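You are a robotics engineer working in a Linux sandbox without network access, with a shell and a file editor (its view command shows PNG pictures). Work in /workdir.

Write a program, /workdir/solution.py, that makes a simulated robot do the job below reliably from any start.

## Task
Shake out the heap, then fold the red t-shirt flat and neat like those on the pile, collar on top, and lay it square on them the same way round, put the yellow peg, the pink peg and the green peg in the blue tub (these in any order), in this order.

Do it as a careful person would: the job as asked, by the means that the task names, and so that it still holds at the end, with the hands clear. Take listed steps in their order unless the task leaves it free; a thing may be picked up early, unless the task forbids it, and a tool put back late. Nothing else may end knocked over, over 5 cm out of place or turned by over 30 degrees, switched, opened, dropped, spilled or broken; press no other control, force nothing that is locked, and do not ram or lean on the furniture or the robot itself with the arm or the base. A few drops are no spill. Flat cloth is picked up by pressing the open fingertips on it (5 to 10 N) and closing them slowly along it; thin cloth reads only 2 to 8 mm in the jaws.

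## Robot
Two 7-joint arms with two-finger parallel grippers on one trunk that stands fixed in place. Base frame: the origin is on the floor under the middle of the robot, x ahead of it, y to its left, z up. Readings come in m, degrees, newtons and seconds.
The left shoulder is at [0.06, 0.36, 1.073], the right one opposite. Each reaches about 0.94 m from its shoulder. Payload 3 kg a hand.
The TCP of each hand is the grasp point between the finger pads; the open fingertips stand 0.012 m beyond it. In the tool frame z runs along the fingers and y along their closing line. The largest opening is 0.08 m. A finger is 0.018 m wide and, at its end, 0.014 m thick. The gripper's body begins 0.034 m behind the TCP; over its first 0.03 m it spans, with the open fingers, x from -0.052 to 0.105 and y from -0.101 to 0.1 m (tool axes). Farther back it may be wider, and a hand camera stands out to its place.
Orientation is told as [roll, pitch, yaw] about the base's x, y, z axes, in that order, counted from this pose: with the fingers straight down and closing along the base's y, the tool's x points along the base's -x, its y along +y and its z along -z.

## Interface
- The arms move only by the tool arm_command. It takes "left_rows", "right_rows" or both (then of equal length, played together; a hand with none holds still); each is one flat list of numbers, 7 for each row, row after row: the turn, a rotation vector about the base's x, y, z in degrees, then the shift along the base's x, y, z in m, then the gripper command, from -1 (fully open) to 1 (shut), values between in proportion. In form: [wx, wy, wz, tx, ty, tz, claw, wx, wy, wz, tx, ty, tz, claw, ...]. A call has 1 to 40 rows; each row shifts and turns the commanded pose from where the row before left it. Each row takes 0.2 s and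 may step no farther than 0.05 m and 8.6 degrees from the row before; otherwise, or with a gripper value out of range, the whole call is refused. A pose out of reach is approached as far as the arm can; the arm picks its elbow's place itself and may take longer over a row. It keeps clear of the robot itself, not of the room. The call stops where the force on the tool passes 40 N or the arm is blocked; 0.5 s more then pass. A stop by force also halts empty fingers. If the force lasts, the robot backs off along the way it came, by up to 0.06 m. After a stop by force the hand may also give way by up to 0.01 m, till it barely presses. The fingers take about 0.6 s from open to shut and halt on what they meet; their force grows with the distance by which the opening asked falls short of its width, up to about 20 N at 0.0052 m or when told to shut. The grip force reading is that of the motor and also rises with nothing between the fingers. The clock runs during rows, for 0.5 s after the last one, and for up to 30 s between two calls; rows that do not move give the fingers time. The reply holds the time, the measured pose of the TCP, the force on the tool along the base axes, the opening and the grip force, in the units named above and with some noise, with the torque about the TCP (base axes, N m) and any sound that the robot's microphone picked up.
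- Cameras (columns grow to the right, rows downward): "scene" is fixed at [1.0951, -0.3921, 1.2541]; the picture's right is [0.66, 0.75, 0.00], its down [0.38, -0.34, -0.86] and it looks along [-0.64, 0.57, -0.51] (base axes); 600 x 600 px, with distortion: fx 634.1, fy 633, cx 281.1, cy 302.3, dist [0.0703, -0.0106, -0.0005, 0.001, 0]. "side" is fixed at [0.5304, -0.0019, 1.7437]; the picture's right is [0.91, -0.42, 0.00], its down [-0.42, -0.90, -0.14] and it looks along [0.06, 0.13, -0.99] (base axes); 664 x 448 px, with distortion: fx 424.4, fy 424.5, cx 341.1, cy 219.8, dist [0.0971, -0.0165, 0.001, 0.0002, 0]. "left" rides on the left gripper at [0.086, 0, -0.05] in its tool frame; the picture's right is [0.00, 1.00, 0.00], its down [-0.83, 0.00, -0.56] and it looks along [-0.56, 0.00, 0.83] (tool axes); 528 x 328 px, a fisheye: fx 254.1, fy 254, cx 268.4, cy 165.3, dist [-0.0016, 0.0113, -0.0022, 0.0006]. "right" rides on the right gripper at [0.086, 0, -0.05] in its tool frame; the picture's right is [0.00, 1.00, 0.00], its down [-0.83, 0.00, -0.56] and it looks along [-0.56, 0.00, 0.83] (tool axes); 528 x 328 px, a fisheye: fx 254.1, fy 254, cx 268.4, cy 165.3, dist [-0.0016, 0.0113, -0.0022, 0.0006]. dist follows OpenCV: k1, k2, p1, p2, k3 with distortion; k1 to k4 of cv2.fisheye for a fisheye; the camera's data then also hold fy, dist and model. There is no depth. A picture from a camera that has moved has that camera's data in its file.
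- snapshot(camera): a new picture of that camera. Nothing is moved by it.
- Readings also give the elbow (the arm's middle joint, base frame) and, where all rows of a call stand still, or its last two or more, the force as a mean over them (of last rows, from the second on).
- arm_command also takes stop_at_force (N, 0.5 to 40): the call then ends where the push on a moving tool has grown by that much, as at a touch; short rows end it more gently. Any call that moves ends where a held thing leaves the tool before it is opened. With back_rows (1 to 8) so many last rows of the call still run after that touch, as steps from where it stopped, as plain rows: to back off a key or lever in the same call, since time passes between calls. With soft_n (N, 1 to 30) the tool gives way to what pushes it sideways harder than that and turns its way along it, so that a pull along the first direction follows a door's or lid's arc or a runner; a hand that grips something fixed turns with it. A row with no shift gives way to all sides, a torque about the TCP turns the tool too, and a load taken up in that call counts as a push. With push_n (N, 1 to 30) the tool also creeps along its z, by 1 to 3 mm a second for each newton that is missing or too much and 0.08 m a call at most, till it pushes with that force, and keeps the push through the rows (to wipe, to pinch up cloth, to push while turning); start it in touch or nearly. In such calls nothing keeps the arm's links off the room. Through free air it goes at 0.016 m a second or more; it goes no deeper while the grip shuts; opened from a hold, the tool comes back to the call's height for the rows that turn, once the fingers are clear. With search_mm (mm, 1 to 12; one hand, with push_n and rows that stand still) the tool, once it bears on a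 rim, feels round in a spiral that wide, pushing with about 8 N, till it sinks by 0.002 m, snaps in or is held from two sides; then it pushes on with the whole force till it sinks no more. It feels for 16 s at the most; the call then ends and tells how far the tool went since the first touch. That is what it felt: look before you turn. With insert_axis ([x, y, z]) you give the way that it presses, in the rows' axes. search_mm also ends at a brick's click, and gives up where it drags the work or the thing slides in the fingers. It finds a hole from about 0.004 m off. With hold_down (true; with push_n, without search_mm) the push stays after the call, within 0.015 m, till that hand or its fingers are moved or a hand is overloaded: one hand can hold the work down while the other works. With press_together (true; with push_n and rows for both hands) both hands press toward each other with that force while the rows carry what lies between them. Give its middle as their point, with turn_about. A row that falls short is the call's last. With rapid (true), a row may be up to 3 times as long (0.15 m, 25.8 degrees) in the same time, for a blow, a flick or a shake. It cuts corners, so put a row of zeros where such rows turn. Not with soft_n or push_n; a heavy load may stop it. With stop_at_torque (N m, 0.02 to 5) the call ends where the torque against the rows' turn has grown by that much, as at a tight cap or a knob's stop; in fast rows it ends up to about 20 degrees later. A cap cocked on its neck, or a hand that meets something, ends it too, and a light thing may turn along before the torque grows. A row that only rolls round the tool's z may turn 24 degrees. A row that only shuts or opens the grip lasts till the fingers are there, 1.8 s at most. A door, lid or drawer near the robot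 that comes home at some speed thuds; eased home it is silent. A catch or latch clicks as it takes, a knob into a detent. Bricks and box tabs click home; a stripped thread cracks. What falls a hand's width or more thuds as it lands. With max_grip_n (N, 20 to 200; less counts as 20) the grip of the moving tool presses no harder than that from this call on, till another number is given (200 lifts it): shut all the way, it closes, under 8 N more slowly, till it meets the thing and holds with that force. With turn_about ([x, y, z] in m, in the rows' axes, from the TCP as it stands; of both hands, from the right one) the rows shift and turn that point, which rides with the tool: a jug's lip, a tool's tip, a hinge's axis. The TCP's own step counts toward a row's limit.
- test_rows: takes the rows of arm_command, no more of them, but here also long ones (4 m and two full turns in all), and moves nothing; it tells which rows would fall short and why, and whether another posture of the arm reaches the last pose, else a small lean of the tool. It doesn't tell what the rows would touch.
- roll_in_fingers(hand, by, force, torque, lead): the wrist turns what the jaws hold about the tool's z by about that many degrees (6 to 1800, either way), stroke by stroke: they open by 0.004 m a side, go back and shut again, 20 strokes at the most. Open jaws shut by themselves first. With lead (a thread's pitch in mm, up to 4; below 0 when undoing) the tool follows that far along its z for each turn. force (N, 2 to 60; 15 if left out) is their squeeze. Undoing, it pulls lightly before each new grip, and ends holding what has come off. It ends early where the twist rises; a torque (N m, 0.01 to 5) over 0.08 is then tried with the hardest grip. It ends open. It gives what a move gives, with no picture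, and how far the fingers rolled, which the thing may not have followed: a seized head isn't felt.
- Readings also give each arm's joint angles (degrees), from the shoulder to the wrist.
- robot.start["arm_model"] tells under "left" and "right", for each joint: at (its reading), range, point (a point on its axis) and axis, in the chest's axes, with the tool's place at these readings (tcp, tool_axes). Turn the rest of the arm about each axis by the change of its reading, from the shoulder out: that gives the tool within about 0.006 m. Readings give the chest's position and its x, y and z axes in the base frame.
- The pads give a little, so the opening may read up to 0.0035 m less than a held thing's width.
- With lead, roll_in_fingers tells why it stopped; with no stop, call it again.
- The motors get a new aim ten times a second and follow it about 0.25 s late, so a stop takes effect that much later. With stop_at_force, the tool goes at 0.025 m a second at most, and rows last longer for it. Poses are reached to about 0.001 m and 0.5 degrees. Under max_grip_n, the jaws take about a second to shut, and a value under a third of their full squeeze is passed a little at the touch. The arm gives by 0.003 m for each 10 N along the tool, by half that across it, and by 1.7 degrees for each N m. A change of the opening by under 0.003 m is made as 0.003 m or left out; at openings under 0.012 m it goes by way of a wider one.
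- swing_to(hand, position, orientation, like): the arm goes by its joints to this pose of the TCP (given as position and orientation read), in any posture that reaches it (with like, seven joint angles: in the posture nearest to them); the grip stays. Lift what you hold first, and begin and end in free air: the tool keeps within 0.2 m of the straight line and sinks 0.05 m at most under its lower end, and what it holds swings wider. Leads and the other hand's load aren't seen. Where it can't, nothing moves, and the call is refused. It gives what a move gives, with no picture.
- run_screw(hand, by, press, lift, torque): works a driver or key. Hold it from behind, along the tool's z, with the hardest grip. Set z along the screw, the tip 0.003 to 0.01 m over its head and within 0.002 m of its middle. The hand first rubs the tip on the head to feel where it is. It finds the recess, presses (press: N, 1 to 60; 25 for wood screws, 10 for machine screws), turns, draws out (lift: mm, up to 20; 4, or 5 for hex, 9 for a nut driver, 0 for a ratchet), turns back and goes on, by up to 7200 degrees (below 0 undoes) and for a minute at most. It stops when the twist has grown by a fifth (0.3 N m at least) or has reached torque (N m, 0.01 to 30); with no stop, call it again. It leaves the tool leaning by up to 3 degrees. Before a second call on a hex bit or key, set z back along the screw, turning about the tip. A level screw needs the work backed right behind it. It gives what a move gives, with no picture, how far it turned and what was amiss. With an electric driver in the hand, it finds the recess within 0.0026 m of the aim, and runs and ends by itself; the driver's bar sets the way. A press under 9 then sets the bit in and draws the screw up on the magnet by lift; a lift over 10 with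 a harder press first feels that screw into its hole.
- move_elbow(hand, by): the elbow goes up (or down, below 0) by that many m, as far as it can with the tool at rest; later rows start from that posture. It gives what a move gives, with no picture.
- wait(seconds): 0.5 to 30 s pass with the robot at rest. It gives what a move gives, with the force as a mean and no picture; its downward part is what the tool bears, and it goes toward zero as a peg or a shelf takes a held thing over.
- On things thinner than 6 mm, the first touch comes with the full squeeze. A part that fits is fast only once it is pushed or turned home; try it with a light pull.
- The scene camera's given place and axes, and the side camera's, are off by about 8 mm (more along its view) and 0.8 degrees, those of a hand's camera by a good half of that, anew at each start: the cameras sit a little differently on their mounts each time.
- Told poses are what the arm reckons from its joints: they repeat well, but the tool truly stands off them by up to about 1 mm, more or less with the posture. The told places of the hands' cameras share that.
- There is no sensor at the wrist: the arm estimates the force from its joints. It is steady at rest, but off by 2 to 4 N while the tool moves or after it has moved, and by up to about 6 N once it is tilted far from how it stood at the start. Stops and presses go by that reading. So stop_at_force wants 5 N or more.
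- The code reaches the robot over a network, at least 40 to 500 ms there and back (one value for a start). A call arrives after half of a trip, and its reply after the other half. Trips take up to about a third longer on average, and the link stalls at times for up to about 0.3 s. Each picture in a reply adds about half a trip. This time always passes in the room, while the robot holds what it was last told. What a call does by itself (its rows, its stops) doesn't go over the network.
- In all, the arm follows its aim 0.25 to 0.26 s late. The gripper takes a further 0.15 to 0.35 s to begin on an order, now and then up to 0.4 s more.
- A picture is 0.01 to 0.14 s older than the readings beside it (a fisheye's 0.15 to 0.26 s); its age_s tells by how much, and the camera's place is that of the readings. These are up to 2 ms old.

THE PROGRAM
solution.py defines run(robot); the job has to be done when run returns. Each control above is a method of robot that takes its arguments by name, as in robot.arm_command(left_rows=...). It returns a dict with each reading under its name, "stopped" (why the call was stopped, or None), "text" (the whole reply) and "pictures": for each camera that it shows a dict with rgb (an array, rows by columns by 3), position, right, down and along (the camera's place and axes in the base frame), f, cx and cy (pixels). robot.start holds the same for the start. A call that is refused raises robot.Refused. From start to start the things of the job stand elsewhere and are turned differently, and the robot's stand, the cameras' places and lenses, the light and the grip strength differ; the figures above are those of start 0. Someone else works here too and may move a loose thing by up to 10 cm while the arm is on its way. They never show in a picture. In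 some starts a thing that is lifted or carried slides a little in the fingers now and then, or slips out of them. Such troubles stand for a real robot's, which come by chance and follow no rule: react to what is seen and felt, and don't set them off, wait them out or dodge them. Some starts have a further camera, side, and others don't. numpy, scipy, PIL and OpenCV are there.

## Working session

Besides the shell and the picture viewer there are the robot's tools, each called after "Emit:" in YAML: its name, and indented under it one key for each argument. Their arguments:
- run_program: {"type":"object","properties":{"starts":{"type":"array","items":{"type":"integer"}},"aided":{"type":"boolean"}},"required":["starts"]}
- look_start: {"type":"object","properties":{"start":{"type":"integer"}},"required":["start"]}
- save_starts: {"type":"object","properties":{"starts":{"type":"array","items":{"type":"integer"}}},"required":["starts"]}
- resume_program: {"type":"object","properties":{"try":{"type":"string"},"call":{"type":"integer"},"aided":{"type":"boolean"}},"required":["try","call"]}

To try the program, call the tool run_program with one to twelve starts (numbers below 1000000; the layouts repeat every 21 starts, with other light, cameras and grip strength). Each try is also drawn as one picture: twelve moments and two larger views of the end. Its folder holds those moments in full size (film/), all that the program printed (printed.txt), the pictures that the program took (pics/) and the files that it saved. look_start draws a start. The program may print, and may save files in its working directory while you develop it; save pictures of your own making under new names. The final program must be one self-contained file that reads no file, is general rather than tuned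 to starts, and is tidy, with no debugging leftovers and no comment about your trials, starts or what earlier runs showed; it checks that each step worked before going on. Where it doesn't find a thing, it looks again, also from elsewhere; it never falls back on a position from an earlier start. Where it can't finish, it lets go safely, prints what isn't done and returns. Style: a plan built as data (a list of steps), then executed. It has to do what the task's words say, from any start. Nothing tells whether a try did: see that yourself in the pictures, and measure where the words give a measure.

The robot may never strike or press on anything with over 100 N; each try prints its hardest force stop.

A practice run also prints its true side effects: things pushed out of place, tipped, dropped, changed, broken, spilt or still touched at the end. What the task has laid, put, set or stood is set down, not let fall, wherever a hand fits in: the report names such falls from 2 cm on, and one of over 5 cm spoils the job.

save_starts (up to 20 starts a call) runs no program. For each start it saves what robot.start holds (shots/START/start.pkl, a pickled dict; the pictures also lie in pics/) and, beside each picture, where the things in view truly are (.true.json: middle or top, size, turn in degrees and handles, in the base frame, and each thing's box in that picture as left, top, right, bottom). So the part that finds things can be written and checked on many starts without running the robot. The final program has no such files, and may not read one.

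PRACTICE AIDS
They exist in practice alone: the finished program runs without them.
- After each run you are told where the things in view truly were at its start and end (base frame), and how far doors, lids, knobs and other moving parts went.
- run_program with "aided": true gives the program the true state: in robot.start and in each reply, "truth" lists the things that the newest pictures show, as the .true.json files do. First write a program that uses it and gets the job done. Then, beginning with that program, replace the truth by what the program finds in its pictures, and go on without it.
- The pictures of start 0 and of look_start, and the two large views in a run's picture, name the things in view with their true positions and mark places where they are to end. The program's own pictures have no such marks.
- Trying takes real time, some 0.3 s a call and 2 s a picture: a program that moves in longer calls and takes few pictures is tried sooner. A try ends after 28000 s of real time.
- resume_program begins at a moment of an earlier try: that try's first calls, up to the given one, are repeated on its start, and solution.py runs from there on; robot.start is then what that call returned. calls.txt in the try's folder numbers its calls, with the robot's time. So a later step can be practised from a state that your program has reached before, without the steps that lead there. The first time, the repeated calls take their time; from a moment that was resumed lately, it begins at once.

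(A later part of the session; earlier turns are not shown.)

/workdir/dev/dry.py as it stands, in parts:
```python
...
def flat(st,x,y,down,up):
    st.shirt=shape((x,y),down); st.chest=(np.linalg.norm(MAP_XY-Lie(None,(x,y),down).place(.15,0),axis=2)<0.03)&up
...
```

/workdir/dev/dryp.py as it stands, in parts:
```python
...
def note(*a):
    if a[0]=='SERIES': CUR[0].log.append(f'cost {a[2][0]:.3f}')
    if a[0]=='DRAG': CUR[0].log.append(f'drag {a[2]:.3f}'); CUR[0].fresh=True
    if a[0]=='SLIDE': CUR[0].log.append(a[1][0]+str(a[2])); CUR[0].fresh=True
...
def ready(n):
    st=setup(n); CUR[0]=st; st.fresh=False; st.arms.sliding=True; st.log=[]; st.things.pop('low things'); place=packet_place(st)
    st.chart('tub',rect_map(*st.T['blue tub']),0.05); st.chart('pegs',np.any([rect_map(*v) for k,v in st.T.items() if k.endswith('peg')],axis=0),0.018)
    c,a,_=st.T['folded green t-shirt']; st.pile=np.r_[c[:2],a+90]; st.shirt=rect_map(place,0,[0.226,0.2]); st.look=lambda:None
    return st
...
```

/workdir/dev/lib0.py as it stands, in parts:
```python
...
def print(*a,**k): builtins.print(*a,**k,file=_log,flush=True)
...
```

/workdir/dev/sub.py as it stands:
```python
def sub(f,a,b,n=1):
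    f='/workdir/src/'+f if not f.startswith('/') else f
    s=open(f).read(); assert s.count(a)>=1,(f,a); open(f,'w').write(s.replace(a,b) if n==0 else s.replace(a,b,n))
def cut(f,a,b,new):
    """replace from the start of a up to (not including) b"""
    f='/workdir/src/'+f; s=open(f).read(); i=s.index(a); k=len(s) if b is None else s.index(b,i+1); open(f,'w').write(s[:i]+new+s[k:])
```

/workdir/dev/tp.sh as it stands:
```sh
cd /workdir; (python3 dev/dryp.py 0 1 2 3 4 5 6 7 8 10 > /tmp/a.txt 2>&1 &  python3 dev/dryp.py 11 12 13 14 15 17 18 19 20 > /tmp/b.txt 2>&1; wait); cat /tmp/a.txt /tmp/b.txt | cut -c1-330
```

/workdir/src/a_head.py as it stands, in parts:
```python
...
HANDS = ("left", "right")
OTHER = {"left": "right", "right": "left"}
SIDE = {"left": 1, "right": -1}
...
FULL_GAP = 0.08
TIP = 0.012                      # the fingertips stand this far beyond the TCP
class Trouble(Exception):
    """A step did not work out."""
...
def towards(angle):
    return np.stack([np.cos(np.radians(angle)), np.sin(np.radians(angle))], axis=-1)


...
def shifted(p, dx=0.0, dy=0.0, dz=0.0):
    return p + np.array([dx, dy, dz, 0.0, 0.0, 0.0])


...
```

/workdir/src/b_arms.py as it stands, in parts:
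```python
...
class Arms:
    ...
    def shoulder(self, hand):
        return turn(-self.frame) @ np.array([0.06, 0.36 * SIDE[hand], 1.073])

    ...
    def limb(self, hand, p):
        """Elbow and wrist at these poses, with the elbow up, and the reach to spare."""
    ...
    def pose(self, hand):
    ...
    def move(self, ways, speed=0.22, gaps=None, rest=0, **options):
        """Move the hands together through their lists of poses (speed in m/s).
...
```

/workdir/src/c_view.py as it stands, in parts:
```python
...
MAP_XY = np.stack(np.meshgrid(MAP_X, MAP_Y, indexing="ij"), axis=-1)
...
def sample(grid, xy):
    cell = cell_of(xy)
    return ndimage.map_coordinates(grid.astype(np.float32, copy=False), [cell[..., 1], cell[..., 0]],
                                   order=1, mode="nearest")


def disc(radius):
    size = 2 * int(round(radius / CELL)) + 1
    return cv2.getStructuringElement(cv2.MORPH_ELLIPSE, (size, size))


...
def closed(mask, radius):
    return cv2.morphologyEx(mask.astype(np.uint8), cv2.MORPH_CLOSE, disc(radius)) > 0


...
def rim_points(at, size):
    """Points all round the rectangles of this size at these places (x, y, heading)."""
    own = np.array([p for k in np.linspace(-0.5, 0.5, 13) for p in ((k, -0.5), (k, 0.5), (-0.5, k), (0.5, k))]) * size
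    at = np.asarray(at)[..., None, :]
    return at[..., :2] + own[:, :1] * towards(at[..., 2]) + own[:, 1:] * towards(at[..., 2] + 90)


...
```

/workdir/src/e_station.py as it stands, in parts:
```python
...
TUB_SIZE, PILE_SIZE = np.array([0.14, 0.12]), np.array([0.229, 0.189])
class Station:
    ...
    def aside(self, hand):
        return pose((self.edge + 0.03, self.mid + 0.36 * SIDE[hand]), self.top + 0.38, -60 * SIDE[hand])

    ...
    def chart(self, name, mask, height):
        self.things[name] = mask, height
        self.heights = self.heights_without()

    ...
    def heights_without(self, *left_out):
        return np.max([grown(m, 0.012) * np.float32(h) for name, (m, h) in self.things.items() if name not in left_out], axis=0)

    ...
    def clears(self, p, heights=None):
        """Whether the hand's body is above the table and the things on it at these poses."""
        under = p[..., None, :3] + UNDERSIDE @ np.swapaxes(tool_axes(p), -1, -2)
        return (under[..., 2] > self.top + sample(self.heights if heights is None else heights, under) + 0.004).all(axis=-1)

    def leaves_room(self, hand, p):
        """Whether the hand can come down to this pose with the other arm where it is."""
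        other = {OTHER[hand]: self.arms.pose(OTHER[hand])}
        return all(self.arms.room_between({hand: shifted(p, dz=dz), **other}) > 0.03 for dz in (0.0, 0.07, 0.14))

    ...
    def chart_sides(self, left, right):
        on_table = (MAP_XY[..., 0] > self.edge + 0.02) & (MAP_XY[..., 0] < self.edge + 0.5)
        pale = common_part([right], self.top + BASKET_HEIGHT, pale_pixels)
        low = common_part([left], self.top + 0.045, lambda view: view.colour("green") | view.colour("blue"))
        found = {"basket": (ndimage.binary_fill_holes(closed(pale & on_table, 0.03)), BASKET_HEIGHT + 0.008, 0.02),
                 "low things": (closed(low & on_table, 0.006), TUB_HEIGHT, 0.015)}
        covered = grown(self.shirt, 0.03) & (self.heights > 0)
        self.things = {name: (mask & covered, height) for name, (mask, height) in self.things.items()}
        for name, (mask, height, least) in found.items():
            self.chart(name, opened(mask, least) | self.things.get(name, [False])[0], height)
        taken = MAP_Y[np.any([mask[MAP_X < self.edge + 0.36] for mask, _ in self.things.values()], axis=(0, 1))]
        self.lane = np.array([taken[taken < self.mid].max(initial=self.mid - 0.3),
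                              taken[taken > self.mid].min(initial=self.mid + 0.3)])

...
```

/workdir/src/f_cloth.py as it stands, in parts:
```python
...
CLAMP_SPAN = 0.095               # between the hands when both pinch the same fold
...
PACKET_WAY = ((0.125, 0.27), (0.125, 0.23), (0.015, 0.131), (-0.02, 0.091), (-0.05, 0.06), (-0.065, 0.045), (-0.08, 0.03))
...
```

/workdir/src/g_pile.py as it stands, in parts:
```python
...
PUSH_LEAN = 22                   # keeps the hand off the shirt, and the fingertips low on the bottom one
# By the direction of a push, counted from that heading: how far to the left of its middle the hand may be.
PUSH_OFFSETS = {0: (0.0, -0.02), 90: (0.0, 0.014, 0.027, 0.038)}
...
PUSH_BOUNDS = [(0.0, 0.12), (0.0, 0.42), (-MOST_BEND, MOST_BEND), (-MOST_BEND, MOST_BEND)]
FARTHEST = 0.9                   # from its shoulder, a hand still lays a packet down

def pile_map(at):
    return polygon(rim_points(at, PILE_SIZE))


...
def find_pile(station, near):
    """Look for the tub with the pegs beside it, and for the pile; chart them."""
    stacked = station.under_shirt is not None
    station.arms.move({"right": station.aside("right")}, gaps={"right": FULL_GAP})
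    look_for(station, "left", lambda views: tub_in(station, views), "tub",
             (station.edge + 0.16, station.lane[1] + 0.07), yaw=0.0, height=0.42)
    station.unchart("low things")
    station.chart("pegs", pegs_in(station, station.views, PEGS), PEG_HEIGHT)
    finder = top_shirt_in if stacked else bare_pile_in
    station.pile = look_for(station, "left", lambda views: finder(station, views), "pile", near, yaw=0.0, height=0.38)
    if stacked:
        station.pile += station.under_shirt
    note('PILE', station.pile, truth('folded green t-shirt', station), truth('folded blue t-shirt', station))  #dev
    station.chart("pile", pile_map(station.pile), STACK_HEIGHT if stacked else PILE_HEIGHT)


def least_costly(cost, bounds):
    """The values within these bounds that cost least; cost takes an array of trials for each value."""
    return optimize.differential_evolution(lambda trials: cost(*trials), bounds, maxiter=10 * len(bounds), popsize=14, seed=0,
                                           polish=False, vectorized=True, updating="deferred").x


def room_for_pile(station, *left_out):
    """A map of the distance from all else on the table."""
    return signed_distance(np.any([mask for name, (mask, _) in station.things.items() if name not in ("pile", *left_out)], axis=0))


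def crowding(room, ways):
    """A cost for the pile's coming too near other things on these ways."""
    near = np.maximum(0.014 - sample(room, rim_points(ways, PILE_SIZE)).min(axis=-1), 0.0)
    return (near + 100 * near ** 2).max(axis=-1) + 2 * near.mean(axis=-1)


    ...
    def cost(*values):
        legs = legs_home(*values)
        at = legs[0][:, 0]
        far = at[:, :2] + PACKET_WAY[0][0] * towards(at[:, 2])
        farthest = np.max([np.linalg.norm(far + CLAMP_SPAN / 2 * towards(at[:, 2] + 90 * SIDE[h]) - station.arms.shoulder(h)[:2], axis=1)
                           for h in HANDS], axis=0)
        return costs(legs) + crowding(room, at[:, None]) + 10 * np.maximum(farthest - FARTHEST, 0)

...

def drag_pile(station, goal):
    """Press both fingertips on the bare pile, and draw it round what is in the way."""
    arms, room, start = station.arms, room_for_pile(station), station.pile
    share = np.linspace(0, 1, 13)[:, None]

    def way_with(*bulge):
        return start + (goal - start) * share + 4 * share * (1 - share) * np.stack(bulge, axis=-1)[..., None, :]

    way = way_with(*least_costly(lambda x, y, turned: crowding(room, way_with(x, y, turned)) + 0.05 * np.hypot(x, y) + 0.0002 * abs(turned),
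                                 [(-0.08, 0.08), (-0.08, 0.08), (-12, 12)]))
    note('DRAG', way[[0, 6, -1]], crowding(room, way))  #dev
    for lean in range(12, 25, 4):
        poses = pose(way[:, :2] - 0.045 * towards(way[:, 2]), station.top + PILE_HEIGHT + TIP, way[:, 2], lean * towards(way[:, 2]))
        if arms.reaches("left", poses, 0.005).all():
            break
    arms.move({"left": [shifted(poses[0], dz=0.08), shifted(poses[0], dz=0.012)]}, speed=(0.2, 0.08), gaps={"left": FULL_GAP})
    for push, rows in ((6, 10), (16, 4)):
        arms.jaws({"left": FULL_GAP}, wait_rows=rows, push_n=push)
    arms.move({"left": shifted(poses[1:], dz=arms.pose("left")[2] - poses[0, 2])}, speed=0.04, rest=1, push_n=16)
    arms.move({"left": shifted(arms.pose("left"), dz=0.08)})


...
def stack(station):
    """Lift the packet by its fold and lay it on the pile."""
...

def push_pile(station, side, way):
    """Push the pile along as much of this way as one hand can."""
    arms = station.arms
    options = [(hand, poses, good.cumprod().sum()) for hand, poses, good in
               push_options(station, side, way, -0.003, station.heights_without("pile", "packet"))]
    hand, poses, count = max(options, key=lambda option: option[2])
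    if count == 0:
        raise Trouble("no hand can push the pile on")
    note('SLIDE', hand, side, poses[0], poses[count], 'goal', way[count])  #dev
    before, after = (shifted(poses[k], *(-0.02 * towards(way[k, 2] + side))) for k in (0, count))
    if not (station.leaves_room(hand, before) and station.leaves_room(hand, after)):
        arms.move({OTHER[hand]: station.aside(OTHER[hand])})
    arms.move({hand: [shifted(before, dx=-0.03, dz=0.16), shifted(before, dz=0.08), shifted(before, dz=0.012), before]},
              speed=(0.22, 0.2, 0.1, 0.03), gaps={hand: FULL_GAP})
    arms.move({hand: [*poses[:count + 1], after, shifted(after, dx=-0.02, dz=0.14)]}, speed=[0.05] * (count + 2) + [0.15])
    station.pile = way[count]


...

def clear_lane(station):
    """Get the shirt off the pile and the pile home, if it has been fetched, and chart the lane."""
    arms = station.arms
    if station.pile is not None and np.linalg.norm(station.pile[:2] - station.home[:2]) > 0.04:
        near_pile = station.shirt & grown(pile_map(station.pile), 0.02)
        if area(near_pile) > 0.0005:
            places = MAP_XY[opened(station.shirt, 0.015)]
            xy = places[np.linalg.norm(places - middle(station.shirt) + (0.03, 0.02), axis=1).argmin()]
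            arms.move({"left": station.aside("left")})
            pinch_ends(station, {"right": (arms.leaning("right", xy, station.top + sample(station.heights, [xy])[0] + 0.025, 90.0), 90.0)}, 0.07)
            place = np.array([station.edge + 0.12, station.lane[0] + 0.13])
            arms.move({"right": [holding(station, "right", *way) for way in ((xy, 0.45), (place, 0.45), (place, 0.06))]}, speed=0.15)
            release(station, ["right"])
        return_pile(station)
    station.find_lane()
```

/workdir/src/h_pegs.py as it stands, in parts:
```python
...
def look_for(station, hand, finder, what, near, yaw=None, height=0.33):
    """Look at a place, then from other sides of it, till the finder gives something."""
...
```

View /workdir/dev/m.jpg

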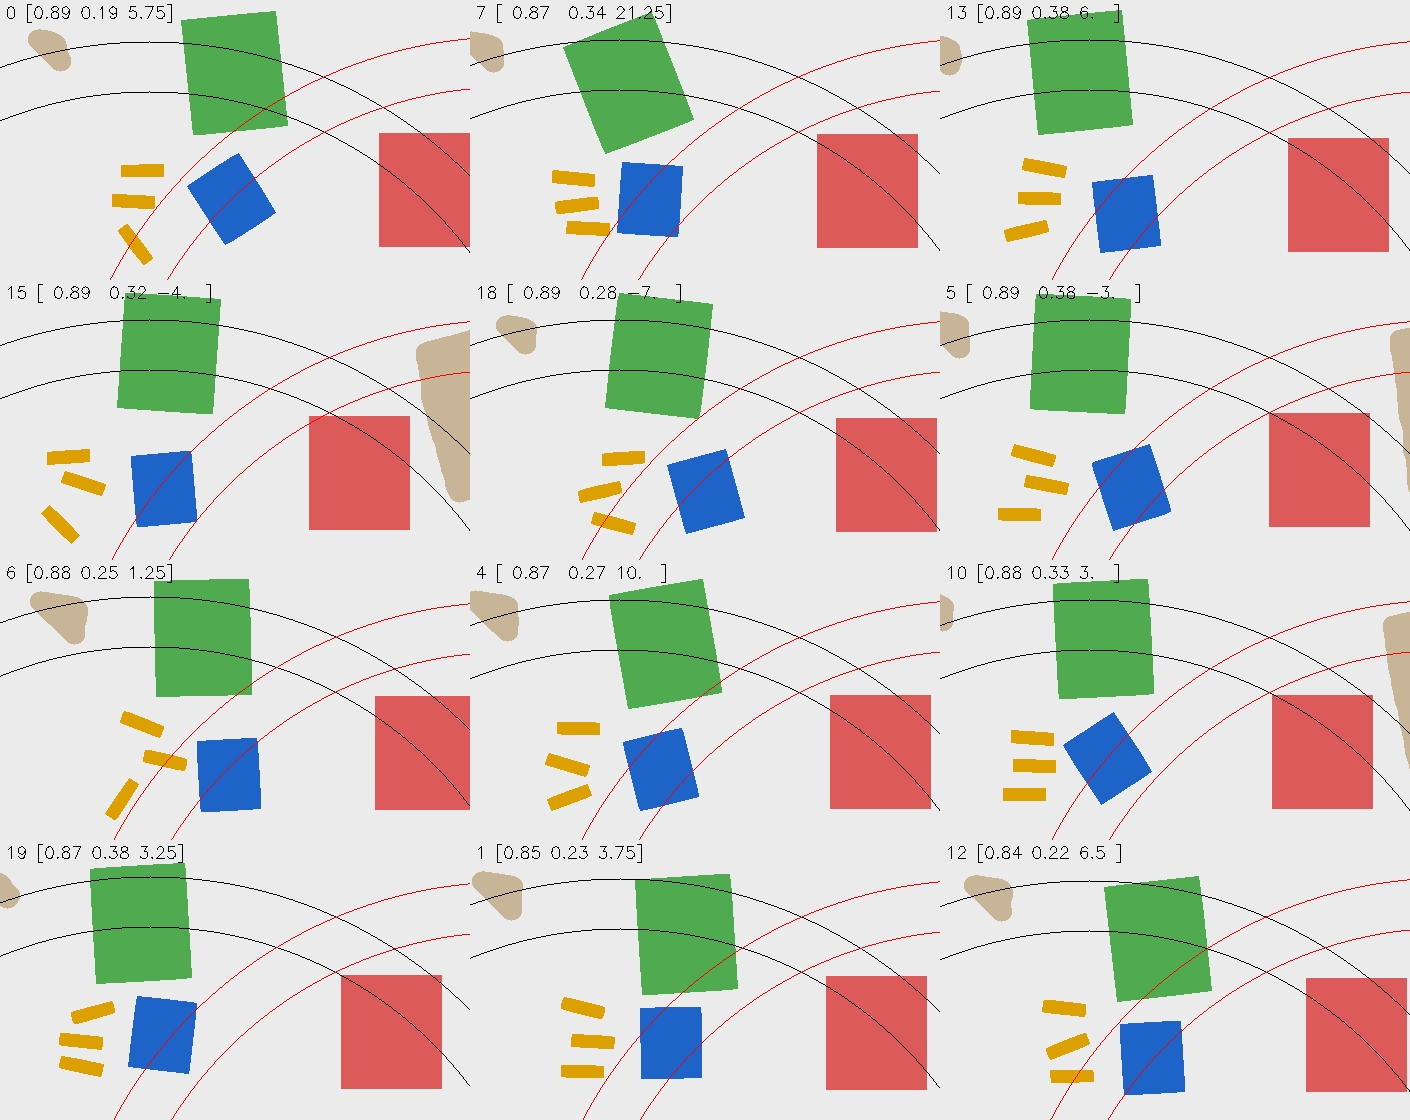

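```bash
cd /workdir && rm -rf old/src_040 && cp -r src old/src_040 && cat > /tmp/ed.py <<'EOF'
exec(open('/workdir/dev/sub.py').read())
cut('g_pile.py','# By the direction of a push','FARTHEST','''PUSH_STEP = 0.02
# The hand, the direction of its push counted from that heading, and how far left of the pile's middle it pushes.
Push = collections.namedtuple("Push", "hand side offset")
PUSHES = [Push("left", 0, 0.0), Push("left", 0, -0.03), Push("right", 0, 0.0), Push("left", -90, -0.05),
          *(Push(hand, 90, offset) for hand in HANDS for offset in (0.0, 0.02, 0.038))]
NEW_PUSH = 0.012                 # the cost of setting a hand to the pile; all costs are like metres off home
GYRATION = (PILE_SIZE ** 2).sum() / 12
''')
cut('g_pile.py','def least_costly','def room_for_pile','')
cut('g_pile.py','def crowding','def drag_pile','''def crowding(room, at):
    """A cost for the pile's being too near other things at these places."""
    near = np.maximum(0.014 - sample(room, rim_points(at, PILE_SIZE)).min(axis=-1), 0.0)
    return near + 100 * near ** 2


def from_home(station, at):
    """A cost for the pile's being left at these places."""
    away, turned = np.linalg.norm(at[..., :2] - station.home[:2], axis=-1), np.abs(at[..., 2] - station.home[2])
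    return away + 5 * np.maximum(away - 0.025, 0) + 0.0005 * turned + 0.008 * np.maximum(turned - 17, 0)


def push_poses(station, push, at):
    """The poses with both fingertips against the pile at these places."""
    onward, across = towards(at[..., 2] + push.side), towards(at[..., 2] + push.side + 90)
    cos, sin = towards(PUSH_LEAN)
    xy = at[..., :2] + across * push.offset - onward * (PILE_SIZE[abs(push.side) // 90] / 2 + 0.006 + TIP * sin)
    yaw = at[..., 2] + push.side - 180 * (push.hand == "left" and push.side >= 0)
    return pose(xy, station.top + 0.003 + TIP * cos + 0.009 * sin, yaw, onward * PUSH_LEAN)


def pushed(push, at):
    """The places that one step of a push can lead to, with its force anywhere between the fingertips."""
    turns = np.degrees(-(push.offset + np.linspace(-0.028, 0.028, 5)) * PUSH_STEP / GYRATION)
    shifts = PUSH_STEP * towards(at[..., 2:] + push.side + turns / 2)
    return at[..., None, :] + np.insert(shifts, 2, turns, axis=-1)


class WaysHome:
    """For a grid of places of the pile, what it costs to push it home from there."""

    SPACING = np.array([0.01, 0.0125, 4.0])

    def __init__(self, station):
        self.station, self.heights = station, station.heights_without("pile", "packet")
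        self.corner = np.array([station.edge + 0.15, min(station.mid, 0.0) - 0.06, -40.0])
        ticks = map(np.arange, self.corner, station.home + (0.05, 0.06, 20.0), self.SPACING)
        self.places = np.stack(np.meshgrid(*ticks, indexing="ij"), axis=-1)
        crowd = crowding(room_for_pile(station, "packet"), self.places)
        strains = {push: self.strain(push, self.places) + 0.5 * crowd for push in PUSHES}
        self.cost = from_home(station, self.places) + crowd
        self.with_hand = {push: self.cost + strains[push] for push in PUSHES}
        nexts = {push: pushed(push, self.places) for push in PUSHES}
        for _ in range(int(0.5 / PUSH_STEP)):
            for push in PUSHES:
                onward = self.onward(push, self.places, nexts[push]).min(axis=-1)
                self.with_hand[push] = strains[push] + np.minimum(self.cost, onward)
                self.cost = np.minimum(self.cost, self.with_hand[push] + NEW_PUSH)

    def value(self, table, at):
        return ndimage.map_coordinates(table, np.moveaxis((at - self.corner) / self.SPACING, -1, 0), order=1, cval=9.0)

    def strain(self, push, at):
        """A cost for the hand's being hardly within reach, or too near other things."""
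        poses = push_poses(self.station, push, at)
        short = np.maximum(0.008 - self.station.arms.limb(push.hand, poses)[2], 0.0)
        return 200 * short ** 2 + 0.2 * ~self.station.clears(poses, self.heights)

    def onward(self, push, at, nexts):
        return self.value(self.with_hand[push], nexts) + 0.0005 + 0.0002 * np.abs(nexts[..., 2] - at[..., 2:])

    def first_push(self, at):
        """The push to begin with and the places that it leads through, or None if none is worth its cost."""
        costs = {push: self.strain(push, at[None])[0] + self.onward(push, at, pushed(push, at)).min() for push in PUSHES}
        push, way = min(costs, key=costs.get), [at]
        if costs[push] + NEW_PUSH > from_home(self.station, at):
            return None
        while len(way) < 30:
            nexts = pushed(push, way[-1])
            onward = self.onward(push, way[-1], nexts)
            if len(way) > 1 and onward.min() > self.value(self.cost, way[-1][None])[0]:
                break
            way.append(nexts[onward.argmin()])
        return push, np.array(way)


def stacking_place(station):
    """A place of the pile that both hands reach, and from near which it can be pushed home."""
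    ways = WaysHome(station)
    at = ways.places
    far = at[..., :2] + PACKET_WAY[0][0] * towards(at[..., 2])
    farthest = np.max([np.linalg.norm(far + CLAMP_SPAN / 2 * towards(at[..., 2] + 90 * SIDE[h]) - station.arms.shoulder(h)[:2], axis=-1)
                       for h in HANDS], axis=0)
    costs = (ndimage.uniform_filter(ways.cost, 3) + 2 * crowding(room_for_pile(station), at) + 10 * np.maximum(farthest - FARTHEST, 0)
             + 0.0003 * np.abs(at[..., 2]) + (np.abs(at[..., 2]) > 22))
    note('SERIES', at.reshape(-1, 3)[costs.argmin()], [costs.min()], ways.cost.flat[costs.argmin()])  #dev
    return at.reshape(-1, 3)[costs.argmin()]


''')
cut('g_pile.py','    share = np.linspace(0, 1, 13)','    for lean in range(12','''    share = np.linspace(0, 1, 13)[:, None]
    bulges = np.array(list(itertools.product(np.arange(-0.08, 0.081, 0.01), np.arange(-0.08, 0.081, 0.02), (-12, -6, 0, 6, 12))))
    ways = start + (goal - start) * share + 4 * share * (1 - share) * bulges[:, None]
    way = ways[np.argmin(crowding(room, ways).sum(axis=1) + np.abs(bulges) @ (0.08, 0.08, 0.0003))]
    note('DRAG', way[[0, 6, -1]], crowding(room, way).max())  #dev
''')
cut('g_pile.py','def push_pile','def clear_lane','''def push_pile(station, push, way):
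    """Set a hand against the pile, and push it through these places."""
    arms, hand, poses = station.arms, push.hand, push_poses(station, push, way)
    note('SLIDE', hand, push.side, poses[0], poses[-1], 'goal', way[-1])  #dev
    before, after = (shifted(poses[k], *(-0.02 * towards(way[k, 2] + push.side))) for k in (0, -1))
    if not (station.leaves_room(hand, before) and station.leaves_room(hand, after)):
        arms.move({OTHER[hand]: station.aside(OTHER[hand])})
    arms.move({hand: [shifted(before, dx=-0.03, dz=0.16), shifted(before, dz=0.08), shifted(before, dz=0.012), before]},
              speed=(0.22, 0.2, 0.1, 0.03), gaps={hand: FULL_GAP})
    arms.move({hand: [*poses, after, shifted(after, dx=-0.02, dz=0.14)]}, speed=[0.055] * (len(way) + 1) + [0.15])
    station.pile = way[-1]


def return_pile(station):
    """Push the pile round the tub to where it stood."""
    for _ in range(7):
        find_pile(station, station.pile[:2])
        push = from_home(station, station.pile) > 2 * NEW_PUSH and WaysHome(station).first_push(station.pile)
        if not push:
            break
        push_pile(station, *push)
    if np.linalg.norm(station.pile[:2] - station.home[:2]) > 0.046 or abs(station.pile[2] - station.home[2]) > 27:
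        raise Trouble("the pile is not back in its place")


''')
sub('e_station.py','closed(pale & on_table, 0.03)','closed(pale & on_table & (MAP_XY[..., 1] < self.mid), 0.03)')
EOF
python3 /tmp/ed.py && time python3 dev/dryp.py 0 7
```

```text
0 [0.89 0.19 5.75] (0.893,0.190,6) cost 0.317 drag 0.020 (0.752,0.008,0) | (0.752,0.008,0) l0 (0.827,0.013,2) r90 (0.860,0.150,-28) l90 (0.871,0.168,-28) off [ -0.022  -0.022 -34.101] TROUBLE the pile is not back in its place 13s
7 [ 0.87  0.34 21.25] (0.873,0.342,21) cost 0.331 drag 0.000 (0.776,0.083,-21) | (0.776,0.083,-21) l90 (0.873,0.346,-12) off [  0.001   0.004 -33.677] TROUBLE the pile is not back in its place 14s
real	0m29.940s
user	0m29.662s
sys	0m0.424s
```

```bash
cd /workdir && cat > dev/t_ways.py <<'EOF'
exec(open('/workdir/dev/dryp.py').read().split("if __name__=='__main__':\n  for n in map(int,sys.argv[1:]):\n    st=ready")[0])
st=ready(int(sys.argv[1])); st.home=st.pile; st.chart('pile',pile_map(st.pile),0.075); t=time.time(); w=WaysHome(st); print(time.time()-t,w.cost.shape)
at=np.array(eval(sys.argv[2]))
for p in PUSHES:
    q=push_poses(st,p,at); print(p,q,st.arms.limb(p.hand,q)[2].round(3),st.clears(q,w.heights),w.onward(p,at,pushed(p,at)))
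print(from_home(st,at),w.value(w.cost,at[None]))
EOF
python3 dev/t_ways.py 7 "[0.873,0.346,-12]"
```

```text
5.266241550445557 (26, 41, 21)
Push(hand='left', side=0, offset=0.0) [   0.751    0.372    0.758 -192.      21.519   -4.574] 0.151 False [0.336 0.354 0.372 0.391 0.41 ]
Push(hand='left', side=0, offset=-0.03) [   0.744    0.343    0.758 -192.      21.519   -4.574] 0.157 False [0.297 0.315 0.333 0.351 0.369]
Push(hand='right', side=0, offset=0.0) [  0.751   0.372   0.758 -12.     21.519  -4.574] -0.183 False [7.509 7.976 8.449 8.975 9.508]
Push(hand='left', side=-90, offset=-0.05) [   0.846    0.459    0.758 -102.      -4.574  -21.519] -0.036 True [0.065 0.092 0.122 0.179 0.246]
Push(hand='left', side=90, offset=0.0) [   0.851    0.243    0.758 -102.       4.574   21.519] -0.015 True [0.403 0.345 0.291 0.268 0.249]
Push(hand='left', side=90, offset=0.02) [   0.832    0.247    0.758 -102.       4.574   21.519] 0.004 True [0.193 0.205 0.234 0.309 0.426]
Push(hand='left', side=90, offset=0.038) [   0.814    0.251    0.758 -102.       4.574   21.519] 0.021 False [0.399 0.418 0.436 0.455 0.474]
Push(hand='right', side=90, offset=0.0) [ 0.851  0.243  0.758 78.     4.574 21.519] -0.156 True [7.146 6.853 6.566 6.32  6.079]
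Push(hand='right', side=90, offset=0.02) [ 0.832  0.247  0.758 78.     4.574 21.519] -0.143 True [5.789 5.591 5.419 5.312 5.26 ]
Push(hand='right', side=90, offset=0.038) [ 0.814  0.251  0.758 78.     4.574 21.519] -0.131 False [5.025 4.891 4.786 4.686 4.617]
0.15084244774300734 [0.153]
```

```bash
cd /workdir && cat > /tmp/ed.py <<'EOF'
exec(open('/workdir/dev/sub.py').read())
cut('g_pile.py','# The hand, the direction of its push','NEW_PUSH =','''# The direction of a push is counted from that heading; offset is to the left of the pile's middle, and lean outward.
Push = collections.namedtuple("Push", "hand side offset gap lean", defaults=[FULL_GAP, 0.0])
PUSHES = [Push("left", 0, 0.0), Push("left", 0, -0.03), Push("right", 0, 0.0), Push("left", -90, -0.085, 0.0, 6.0),
          *(Push(hand, 90, offset) for hand in HANDS for offset in (0.0, 0.02, 0.038))]
''')
sub('g_pile.py','yaw, onward * PUSH_LEAN)','yaw, onward * PUSH_LEAN + towards(at[..., 2]) * push.lean)')
sub('g_pile.py','np.linspace(-0.028, 0.028, 5)','np.linspace(-0.35, 0.35, 5) * push.gap')
sub('g_pile.py','speed=(0.22, 0.2, 0.1, 0.03), gaps={hand: FULL_GAP})','speed=(0.22, 0.2, 0.1, 0.03), gaps={hand: push.gap})')
sub('g_pile.py','''station.arms.move({"right": station.aside("right")}, gaps={"right": FULL_GAP})
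    look_for(station, "left", lambda views: tub_in''','''station.arms.move({"right": station.aside("right")}, gaps=dict.fromkeys(HANDS, FULL_GAP))
    look_for(station, "left", lambda views: tub_in''')
EOF
python3 /tmp/ed.py && time bash dev/tp.sh
```

```text
0 [0.89 0.19 5.75] (0.893,0.190,6) cost 0.317 drag 0.020 (0.752,0.008,0) | (0.752,0.008,0) l0 (0.827,0.013,2) r90 (0.860,0.150,-28) l90 (0.871,0.168,-28) off [ -0.022  -0.022 -34.101] TROUBLE the pile is not back in its place 17s
1 [0.85 0.23 3.75] (0.850,0.226,4) cost 0.164 drag 0.000 (0.742,0.065,-1) | (0.742,0.065,-1) l0 (0.804,0.064,-3) r90 (0.824,0.160,-20) l90 (0.850,0.241,-16) off [ -0.      0.015 -19.299] ok 10s
2 [  0.87   0.24 -18.  ] (0.873,0.237,-18) cost 0.065 drag 0.012 (0.758,-0.023,-0) | (0.758,-0.023,-0) r90 (0.832,0.162,-29) l90 (0.882,0.225,-34) off [  0.009  -0.012 -15.881] ok 5s
3 [ 0.89  0.27 -5.  ] (0.889,0.269,-5) cost 0.097 drag 0.000 (0.791,0.087,-19) | (0.791,0.087,-19) r90 (0.823,0.152,-27) l90 (0.882,0.275,-21) off [ -0.007   0.006 -16.339] ok 7s
4 [ 0.87  0.27 10.  ] (0.871,0.268,10) cost 0.145 drag 0.000 (0.777,0.081,-20) | (0.777,0.081,-20) l90 (0.867,0.304,-19) l-90 (0.865,0.288,-5) off [ -0.006   0.02  -15.296] ok 11s
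5 [ 0.89  0.38 -3.  ] (0.891,0.378,-3) cost 0.251 drag 0.030 (0.778,0.105,-21) | (0.778,0.105,-21) l90 (0.801,0.136,-31) l90 (0.886,0.312,-25) l90 (0.894,0.331,-27) l90 (0.907,0.368,-25) off [  0.016  -0.01  -21.832] ok 15s
6 [0.88 0.25 1.25] (0.883,0.253,1) cost 0.175 drag 0.000 (0.756,0.029,-2) | (0.756,0.029,-2) l0 (0.817,0.035,5) r90 (0.829,0.156,-24) l90 (0.855,0.210,-23) l90 (0.876,0.264,-18) l-90 (0.873,0.238,-6) off [-0.01  -0.015 -7.422] ok 22s
7 [ 0.87  0.34 21.25] (0.873,0.342,21) cost 0.298 drag 0.000 (0.783,0.086,-21) | (0.783,0.086,-21) l90 (0.861,0.356,-7) l-90 (0.864,0.337,6) off [ -0.008  -0.005 -15.29 ] ok 17s
8 [  0.86   0.31 -16.  ] (0.863,0.312,-16) cost 0.054 drag 0.000 (0.766,0.098,-23) | (0.766,0.098,-23) l90 (0.870,0.314,-26) off [ 0.007  0.002 -9.514] ok 6s
10 [0.88 0.33 3.  ] (0.881,0.332,3) cost 0.133 drag 0.011 (0.778,0.100,-19) | (0.778,0.100,-19) l90 (0.878,0.342,-14) off [ -0.003   0.01  -16.759] ok 8s
11 [ 0.85  0.21 -6.75] (0.847,0.214,-7) cost 0.067 drag 0.002 (0.772,0.013,-4) | (0.772,0.013,-4) r90 (0.818,0.168,-23) l90 (0.838,0.226,-19) off [ -0.009   0.012 -12.383] ok 5s
12 [0.84 0.22 6.5 ] (0.841,0.222,6) cost 0.107 drag 0.013 (0.772,0.033,-7) | (0.772,0.033,-7) r90 (0.814,0.165,-23) l90 (0.854,0.258,-20) l-90 (0.846,0.237,-6) off [  0.005   0.015 -12.802] ok 8s
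    ! ['<module>', 'return_pile', 'push_pile'] {'twist left': (194, 3)}
    ! ['<module>', 'return_pile', 'push_pile'] {'twist left': (191, 3)}
13 [0.89 0.38 6.  ] (0.894,0.379,6) cost 0.133 drag 0.000 (0.770,0.090,-18) | (0.770,0.090,-18) l90 (0.860,0.385,-10) l90 (0.865,0.425,-7) l0 (0.893,0.419,-5) l-90 (0.902,0.401,9) off [0.008 0.022 2.986] ok 18s
14 [  0.89   0.25 -13.  ] (0.893,0.249,-13) cost 0.090 drag 0.002 (0.773,0.012,-4) | (0.773,0.012,-4) r90 (0.836,0.153,-33) l90 (0.885,0.237,-29) off [ -0.008  -0.012 -15.629] ok 6s
15 [ 0.89  0.32 -4.  ] (0.892,0.321,-4) cost 0.134 drag 0.037 (0.665,0.140,-1) | (0.665,0.140,-1) l0 (0.808,0.137,-2) r90 (0.813,0.179,-24) l90 (0.879,0.322,-17) off [ -0.013   0.001 -12.816] ok 8s
17 [  0.86   0.34 -11.  ] (0.858,0.335,-11) cost 0.045 drag 0.000 (0.767,0.117,-20) | (0.767,0.117,-20) l90 (0.858,0.340,-18) off [ 0.     0.005 -6.577] ok 4s
18 [ 0.89  0.28 -7.  ] (0.887,0.281,-7) cost 0.409 drag 0.075 (0.767,0.022,-1) | (0.767,0.022,-1) l0 (0.808,0.026,-0) r90 (0.841,0.166,-27) l90 (0.886,0.257,-31) l90 (0.900,0.273,-32) off [  0.013  -0.008 -24.978] ok 19s
19 [0.87 0.38 3.25] (0.872,0.378,3) cost 0.152 drag 0.004 (0.767,0.093,-19) | (0.767,0.093,-19) l90 (0.879,0.363,-18) off [  0.007  -0.015 -21.696] ok 8s
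20 [ 0.85  0.23 -0.5 ] (0.853,0.231,-0) cost 0.106 drag 0.001 (0.781,0.014,-5) | (0.781,0.014,-5) r90 (0.818,0.150,-20) l90 (0.848,0.227,-17) off [ -0.005  -0.003 -16.378] ok 6s
real	2m5.374s
user	3m30.854s
sys	0m1.787s
```

```bash
cd /workdir && cat > /tmp/ed.py <<'EOF'
exec(open('/workdir/dev/sub.py').read())
sub('g_pile.py','(push.hand == "left" and push.side >= 0)','(push.hand == "left" and push.side == 90)')
sub('g_pile.py','''        short = np.maximum(0.008 - self.station.arms.limb(push.hand, poses)[2], 0.0)
        return 200 * short ** 2 + 0.2 * ~self.station.clears(poses, self.heights)''','''        short = np.maximum(0.004 - self.station.arms.limb(push.hand, poses)[2], 0.0)
        near, nearer = (~self.station.clears(poses, heights) for heights in self.heights)
        return np.minimum(200 * short ** 2, 0.3) + 0.01 * near + 0.2 * nearer''')
sub('g_pile.py','''        self.station, self.heights = station, station.heights_without("pile", "packet")
''','''        heights = station.heights_without("pile", "packet")
        self.station, self.heights = station, (heights, cv2.erode(heights, disc(0.008)))
''')
sub('g_pile.py','near = np.maximum(0.014 - sample','near = np.maximum(0.012 - sample')
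sub('g_pile.py','return near + 100 * near ** 2','return near + 50 * near ** 2')
sub('g_pile.py','order=1, cval=9.0)','order=1, cval=1.0)')
EOF
python3 /tmp/ed.py && time bash dev/tp.sh
```

```text
0 [0.89 0.19 5.75] (0.893,0.190,6) cost 0.265 drag 0.011 (0.762,0.008,0) | (0.762,0.008,0) l0 (0.817,0.013,4) r90 (0.854,0.149,-24) l90 (0.872,0.185,-26) off [ -0.021  -0.004 -31.605] TROUBLE the pile is not back in its place 19s
1 [0.85 0.23 3.75] (0.850,0.226,4) cost 0.126 drag 0.007 (0.772,0.053,-21) | (0.772,0.053,-21) l90 (0.866,0.253,-23) l-90 (0.857,0.233,-9) off [  0.007   0.007 -13.202] ok 9s
2 [  0.87   0.24 -18.  ] (0.873,0.237,-18) cost 0.059 drag 0.006 (0.768,-0.010,2) | (0.768,-0.010,2) r90 (0.819,0.149,-29) l90 (0.866,0.238,-29) off [ -0.007   0.001 -10.685] ok 8s
3 [ 0.89  0.27 -5.  ] (0.889,0.269,-5) cost 0.088 drag 0.001 (0.791,0.080,-21) | (0.791,0.080,-21) l90 (0.888,0.284,-19) off [ -0.001   0.015 -13.948] ok 6s
4 [ 0.87  0.27 10.  ] (0.871,0.268,10) cost 0.113 drag 0.000 (0.775,0.078,-20) | (0.775,0.078,-20) l90 (0.864,0.296,-19) l-90 (0.860,0.273,-6) off [ -0.011   0.005 -15.792] ok 11s
5 [ 0.89  0.38 -3.  ] (0.891,0.378,-3) cost 0.166 drag 0.018 (0.721,0.103,-1) | (0.721,0.103,-1) l0 (0.804,0.106,1) r90 (0.821,0.186,-23) l90 (0.884,0.372,-12) off [-0.007 -0.006 -8.825] ok 16s
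6 [0.88 0.25 1.25] (0.883,0.253,1) cost 0.135 drag 0.011 (0.775,0.009,-4) | (0.775,0.009,-4) r90 (0.823,0.141,-26) l90 (0.869,0.272,-18) l-90 (0.866,0.255,-7) off [-0.017  0.002 -8.028] ok 11s
    ! ['<module>', 'return_pile', 'push_pile'] {'reach left': ((-0.026), 3, ((0.83), (0.52), (0.76), (-107.92), (-1.06), (-22.78)))}
    ! ['<module>', 'return_pile', 'push_pile'] {'reach left': ((-0.024), 0, ((0.83), (0.51), (0.76), (-107.92), (-1.06), (-22.78)))}
7 [ 0.87  0.34 21.25] (0.873,0.342,21) cost 0.212 drag 0.001 (0.770,0.088,-20) | (0.770,0.088,-20) l90 (0.865,0.353,-16) l90 (0.874,0.370,-18) l-90 (0.870,0.329,10) off [ -0.002  -0.013 -11.493] ok 20s
8 [  0.86   0.31 -16.  ] (0.863,0.312,-16) cost 0.049 drag 0.000 (0.768,0.087,-22) | (0.768,0.087,-22) l90 (0.863,0.312,-19) off [ 0.    -0.    -2.698] ok 4s
10 [0.88 0.33 3.  ] (0.881,0.332,3) cost 0.111 drag 0.005 (0.777,0.104,-19) | (0.777,0.104,-19) l90 (0.864,0.287,-19) l90 (0.881,0.348,-19) off [  0.      0.016 -22.073] ok 11s
11 [ 0.85  0.21 -6.75] (0.847,0.214,-7) cost 0.063 drag 0.003 (0.782,0.088,-20) | (0.782,0.088,-20) l90 (0.836,0.219,-21) off [ -0.011   0.005 -14.268] ok 7s
12 [0.84 0.22 6.5 ] (0.841,0.222,6) cost 0.091 drag 0.000 (0.769,0.060,-19) | (0.769,0.060,-19) l90 (0.846,0.245,-19) l-90 (0.839,0.225,-7) off [ -0.002   0.003 -13.222] ok 13s
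13 [0.89 0.38 6.  ] (0.894,0.379,6) cost 0.123 drag 0.000 (0.773,0.085,-20) | (0.773,0.085,-20) l90 (0.868,0.388,-9) off [ -0.026   0.009 -15.196] ok 14s
14 [  0.89   0.25 -13.  ] (0.893,0.249,-13) cost 0.077 drag 0.000 (0.774,0.024,-2) | (0.774,0.024,-2) r90 (0.801,0.108,-32) l90 (0.879,0.247,-28) off [ -0.014  -0.002 -14.694] ok 6s
15 [ 0.89  0.32 -4.  ] (0.892,0.321,-4) cost 0.111 drag 0.022 (0.683,0.136,-1) | (0.683,0.136,-1) l0 (0.812,0.133,-2) r90 (0.825,0.184,-24) l90 (0.876,0.309,-18) off [ -0.016  -0.012 -14.127] ok 13s
17 [  0.86   0.34 -11.  ] (0.858,0.335,-11) cost 0.043 drag 0.000 (0.767,0.118,-20) | (0.767,0.118,-20) l90 (0.858,0.340,-17) off [ 0.     0.005 -5.54 ] ok 4s
18 [ 0.89  0.28 -7.  ] (0.887,0.281,-7) cost 0.232 drag 0.037 (0.773,0.025,-4) | (0.773,0.025,-4) l0 (0.810,0.028,1) r90 (0.842,0.160,-24) l90 (0.890,0.265,-24) off [  0.003  -0.016 -16.647] ok 17s
19 [0.87 0.38 3.25] (0.872,0.378,3) cost 0.116 drag 0.001 (0.767,0.096,-21) | (0.767,0.096,-21) l90 (0.873,0.374,-16) off [  0.001  -0.004 -18.872] ok 9s
20 [ 0.85  0.23 -0.5 ] (0.853,0.231,-0) cost 0.089 drag 0.000 (0.778,0.015,-6) | (0.778,0.015,-6) r90 (0.819,0.153,-20) l90 (0.839,0.233,-15) off [ -0.014   0.002 -14.15 ] ok 7s
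real	2m2.504s
user	3m36.011s
sys	0m1.782s
```

```bash
cd /workdir && cat > dev/t_ways.py <<'EOF'
exec(open('/workdir/dev/dryp.py').read().split("if __name__=='__main__':\n  for n in map(int,sys.argv[1:]):\n    st=ready")[0])
st=ready(int(sys.argv[1])); st.home=st.pile; st.chart('pile',pile_map(st.pile),0.075); t=time.time(); w=WaysHome(st); print(time.time()-t,w.cost.shape)
for a in sys.argv[2:]:
  at=np.array(eval(a)); print(at,'home',from_home(st,at),'V',w.value(w.cost,at[None]),'room',sample(room_for_pile(st,'packet'),rim_points(at,PILE_SIZE)).min())
  for p in PUSHES:
    if p.hand=='right' or p.side==0: continue
    q=push_poses(st,p,at); print('   ',p[:3],q[:2],st.arms.limb(p.hand,q)[2].round(3),[st.clears(q,h) for h in w.heights],w.strain(p,at[None]),w.onward(p,at,pushed(p,at)))
EOF
python3 dev/t_ways.py 0 "[0.854,0.149,-24]" "[0.872,0.185,-26]" "[0.88,0.205,-26]" "[0.885,0.22,-26]"
```

```text
4.725554704666138 (28, 36, 17)
[  0.854   0.149 -24.   ] home 0.32840673575333035 V [0.201] room 0.01115381
    ('left', -90, -0.085) [0.819 0.279] 0.009 [np.True_, np.True_] [0.] [0.455 0.455 0.455 0.455 0.455]
    ('left', 90, 0.0) [0.811 0.053] -0.032 [np.True_, np.True_] [0.254] [0.463 0.439 0.412 0.361 0.313]
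    ('left', 90, 0.02) [0.793 0.061] -0.012 [np.True_, np.True_] [0.051] [0.25  0.218 0.206 0.204 0.21 ]
    ('left', 90, 0.038) [0.777 0.069] 0.005 [np.True_, np.True_] [0.] [0.181 0.203 0.215 0.228 0.258]
[  0.872   0.185 -26.   ] home 0.15499789092933744 V [0.157] room 0.010146171
    ('left', -90, -0.085) [0.842 0.317] -0.016 [np.True_, np.True_] [0.081] [0.117 0.117 0.117 0.117 0.117]
    ('left', 90, 0.0) [0.826 0.091] -0.026 [np.True_, np.True_] [0.18] [0.374 0.397 0.352 0.302 0.278]
    ('left', 90, 0.02) [0.808 0.099] -0.007 [np.True_, np.True_] [0.022] [0.193 0.188 0.195 0.213 0.286]
    ('left', 90, 0.038) [0.792 0.107] 0.01 [np.True_, np.True_] [0.] [0.18  0.275 0.385 0.424 0.461]
[  0.88    0.205 -26.   ] home 0.153691280800368 V [0.156] room 0.011041566
    ('left', -90, -0.085) [0.85  0.337] -0.025 [np.True_, np.True_] [0.169] [0.045 0.045 0.045 0.045 0.045]
    ('left', 90, 0.0) [0.834 0.111] -0.025 [np.True_, np.True_] [0.172] [0.422 0.445 0.403 0.356 0.326]
    ('left', 90, 0.02) [0.816 0.119] -0.006 [np.True_, np.True_] [0.02] [0.251 0.247 0.28  0.347 0.414]
    ('left', 90, 0.038) [0.8   0.127] 0.011 [np.True_, np.True_] [0.] [0.331 0.398 0.468 0.487 0.504]
[  0.885   0.22  -26.   ] home 0.19629727983647854 V [0.196] room 0.009303402
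    ('left', -90, -0.085) [0.855 0.352] -0.031 [np.True_, np.True_] [0.246] [0.04 0.04 0.04 0.04 0.04]
    ('left', 90, 0.0) [0.839 0.126] -0.024 [np.True_, np.True_] [0.16] [0.493 0.525 0.484 0.439 0.414]
    ('left', 90, 0.02) [0.821 0.134] -0.005 [np.True_, np.True_] [0.016] [0.358 0.403 0.459 0.535 0.572]
    ('left', 90, 0.038) [0.805 0.142] 0.012 [np.False_, np.True_] [0.01] [0.515 0.541 0.559 0.577 0.595]
```

```bash
cd /workdir && cat > /tmp/ed.py <<'EOF'
exec(open('/workdir/dev/sub.py').read())
sub('g_pile.py','''Push("right", 0, 0.0), Push("left", -90, -0.085, 0.0, 6.0),
''','''Push("right", 0, 0.0),
          Push("left", -90, -0.085, 0.0, 6.0), Push("left", -90, -0.085, 0.0, 16.0),
''')
sub('g_pile.py','''    return pose(xy, station.top + 0.003 + TIP * cos + 0.009 * sin, yaw, onward''','''    z = station.top + 0.003 + TIP * cos + 0.009 * sin + 0.014 * np.radians(push.lean)
    return pose(xy, z, yaw, onward''')
EOF
python3 /tmp/ed.py && time bash dev/tp.sh
```

```text
    ! ['<module>', 'return_pile', 'push_pile'] {'reach left': ((-0.013), 3, ((0.86), (0.35), (0.76), (-117.41), (4.07), (-26.9)))}
    ! ['<module>', 'return_pile', 'push_pile'] {'reach left': ((-0.011), 0, ((0.86), (0.35), (0.76), (-117.41), (4.07), (-26.9)))}
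0 [0.89 0.19 5.75] (0.893,0.190,6) cost 0.252 drag 0.011 (0.762,0.008,0) | (0.762,0.008,0) l0 (0.817,0.013,4) r90 (0.852,0.149,-24) l90 (0.880,0.203,-27) l-90 (0.870,0.184,-15) off [ -0.023  -0.006 -20.63 ] ok 32s
1 [0.85 0.23 3.75] (0.850,0.226,4) cost 0.123 drag 0.007 (0.777,0.054,-20) | (0.777,0.054,-20) r90 (0.818,0.143,-25) l90 (0.862,0.259,-20) l-90 (0.846,0.232,-7) off [ -0.004   0.006 -10.919] ok 12s
2 [  0.87   0.24 -18.  ] (0.873,0.237,-18) cost 0.059 drag 0.006 (0.767,-0.014,0) | (0.767,-0.014,0) r90 (0.836,0.150,-28) l90 (0.887,0.242,-23) off [ 0.014  0.005 -5.266] ok 7s
3 [ 0.89  0.27 -5.  ] (0.889,0.269,-5) cost 0.088 drag 0.001 (0.781,0.077,-20) | (0.781,0.077,-20) l90 (0.877,0.271,-22) off [ -0.012   0.002 -17.333] ok 7s
4 [ 0.87  0.27 10.  ] (0.871,0.268,10) cost 0.112 drag 0.000 (0.777,0.081,-20) | (0.777,0.081,-20) l90 (0.861,0.285,-20) l-90 (0.859,0.269,-7) off [ -0.012   0.001 -16.544] ok 11s
5 [ 0.89  0.38 -3.  ] (0.891,0.378,-3) cost 0.166 drag 0.018 (0.718,0.105,-1) | (0.718,0.105,-1) l0 (0.801,0.101,2) r90 (0.821,0.173,-22) l90 (0.884,0.384,-17) off [ -0.007   0.006 -13.61 ] ok 14s
6 [0.88 0.25 1.25] (0.883,0.253,1) cost 0.125 drag 0.011 (0.771,0.014,-5) | (0.771,0.014,-5) l0 (0.811,0.017,2) r90 (0.830,0.160,-22) l90 (0.860,0.257,-16) off [ -0.024   0.004 -16.912] ok 17s
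7 [ 0.87  0.34 21.25] (0.873,0.342,21) cost 0.200 drag 0.001 (0.773,0.082,-22) | (0.773,0.082,-22) l90 (0.847,0.266,-15) l90 (0.867,0.357,-10) l-90 (0.869,0.340,2) off [ -0.003  -0.002 -19.015] ok 22s
8 [  0.86   0.31 -16.  ] (0.863,0.312,-16) cost 0.049 drag 0.000 (0.767,0.096,-19) | (0.767,0.096,-19) l90 (0.869,0.316,-22) off [ 0.006  0.004 -5.623] ok 6s
10 [0.88 0.33 3.  ] (0.881,0.332,3) cost 0.110 drag 0.005 (0.776,0.107,-23) | (0.776,0.107,-23) l90 (0.867,0.306,-21) l90 (0.882,0.341,-17) off [  0.001   0.009 -20.358] ok 12s
11 [ 0.85  0.21 -6.75] (0.847,0.214,-7) cost 0.062 drag 0.003 (0.782,0.088,-20) | (0.782,0.088,-20) l90 (0.836,0.219,-21) off [ -0.011   0.005 -14.268] ok 7s
12 [0.84 0.22 6.5 ] (0.841,0.222,6) cost 0.090 drag 0.000 (0.769,0.060,-19) | (0.769,0.060,-19) l90 (0.846,0.245,-19) l-90 (0.839,0.225,-7) off [ -0.002   0.003 -13.222] ok 11s
13 [0.89 0.38 6.  ] (0.894,0.379,6) cost 0.114 drag 0.000 (0.773,0.085,-20) | (0.773,0.085,-20) l90 (0.878,0.406,-12) l-90 (0.875,0.391,2) off [-0.019  0.012 -3.548] ok 23s
14 [  0.89   0.25 -13.  ] (0.893,0.249,-13) cost 0.077 drag 0.000 (0.764,0.011,-4) | (0.764,0.011,-4) r90 (0.802,0.103,-31) l90 (0.899,0.255,-27) off [  0.006   0.006 -14.275] ok 8s
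15 [ 0.89  0.32 -4.  ] (0.892,0.321,-4) cost 0.111 drag 0.022 (0.683,0.143,1) | (0.683,0.143,1) r0 (0.801,0.136,-3) r90 (0.819,0.188,-28) l90 (0.876,0.312,-20) off [ -0.016  -0.009 -15.891] ok 14s
17 [  0.86   0.34 -11.  ] (0.858,0.335,-11) cost 0.043 drag 0.000 (0.767,0.122,-21) | (0.767,0.122,-21) l90 (0.860,0.348,-16) off [ 0.002  0.013 -4.911] ok 5s
18 [ 0.89  0.28 -7.  ] (0.887,0.281,-7) cost 0.232 drag 0.037 (0.768,0.024,-5) | (0.768,0.024,-5) l0 (0.811,0.019,2) r90 (0.843,0.169,-27) l90 (0.891,0.280,-25) off [  0.004  -0.001 -17.977] ok 15s
19 [0.87 0.38 3.25] (0.872,0.378,3) cost 0.116 drag 0.001 (0.763,0.095,-21) | (0.763,0.095,-21) l90 (0.876,0.375,-17) off [  0.004  -0.003 -19.872] ok 10s
20 [ 0.85  0.23 -0.5 ] (0.853,0.231,-0) cost 0.088 drag 0.000 (0.778,0.016,-4) | (0.778,0.016,-4) r90 (0.816,0.153,-19) l90 (0.843,0.228,-17) off [ -0.01   -0.003 -16.083] ok 8s
real	2m26.248s
user	4m8.433s
sys	0m1.894s
```

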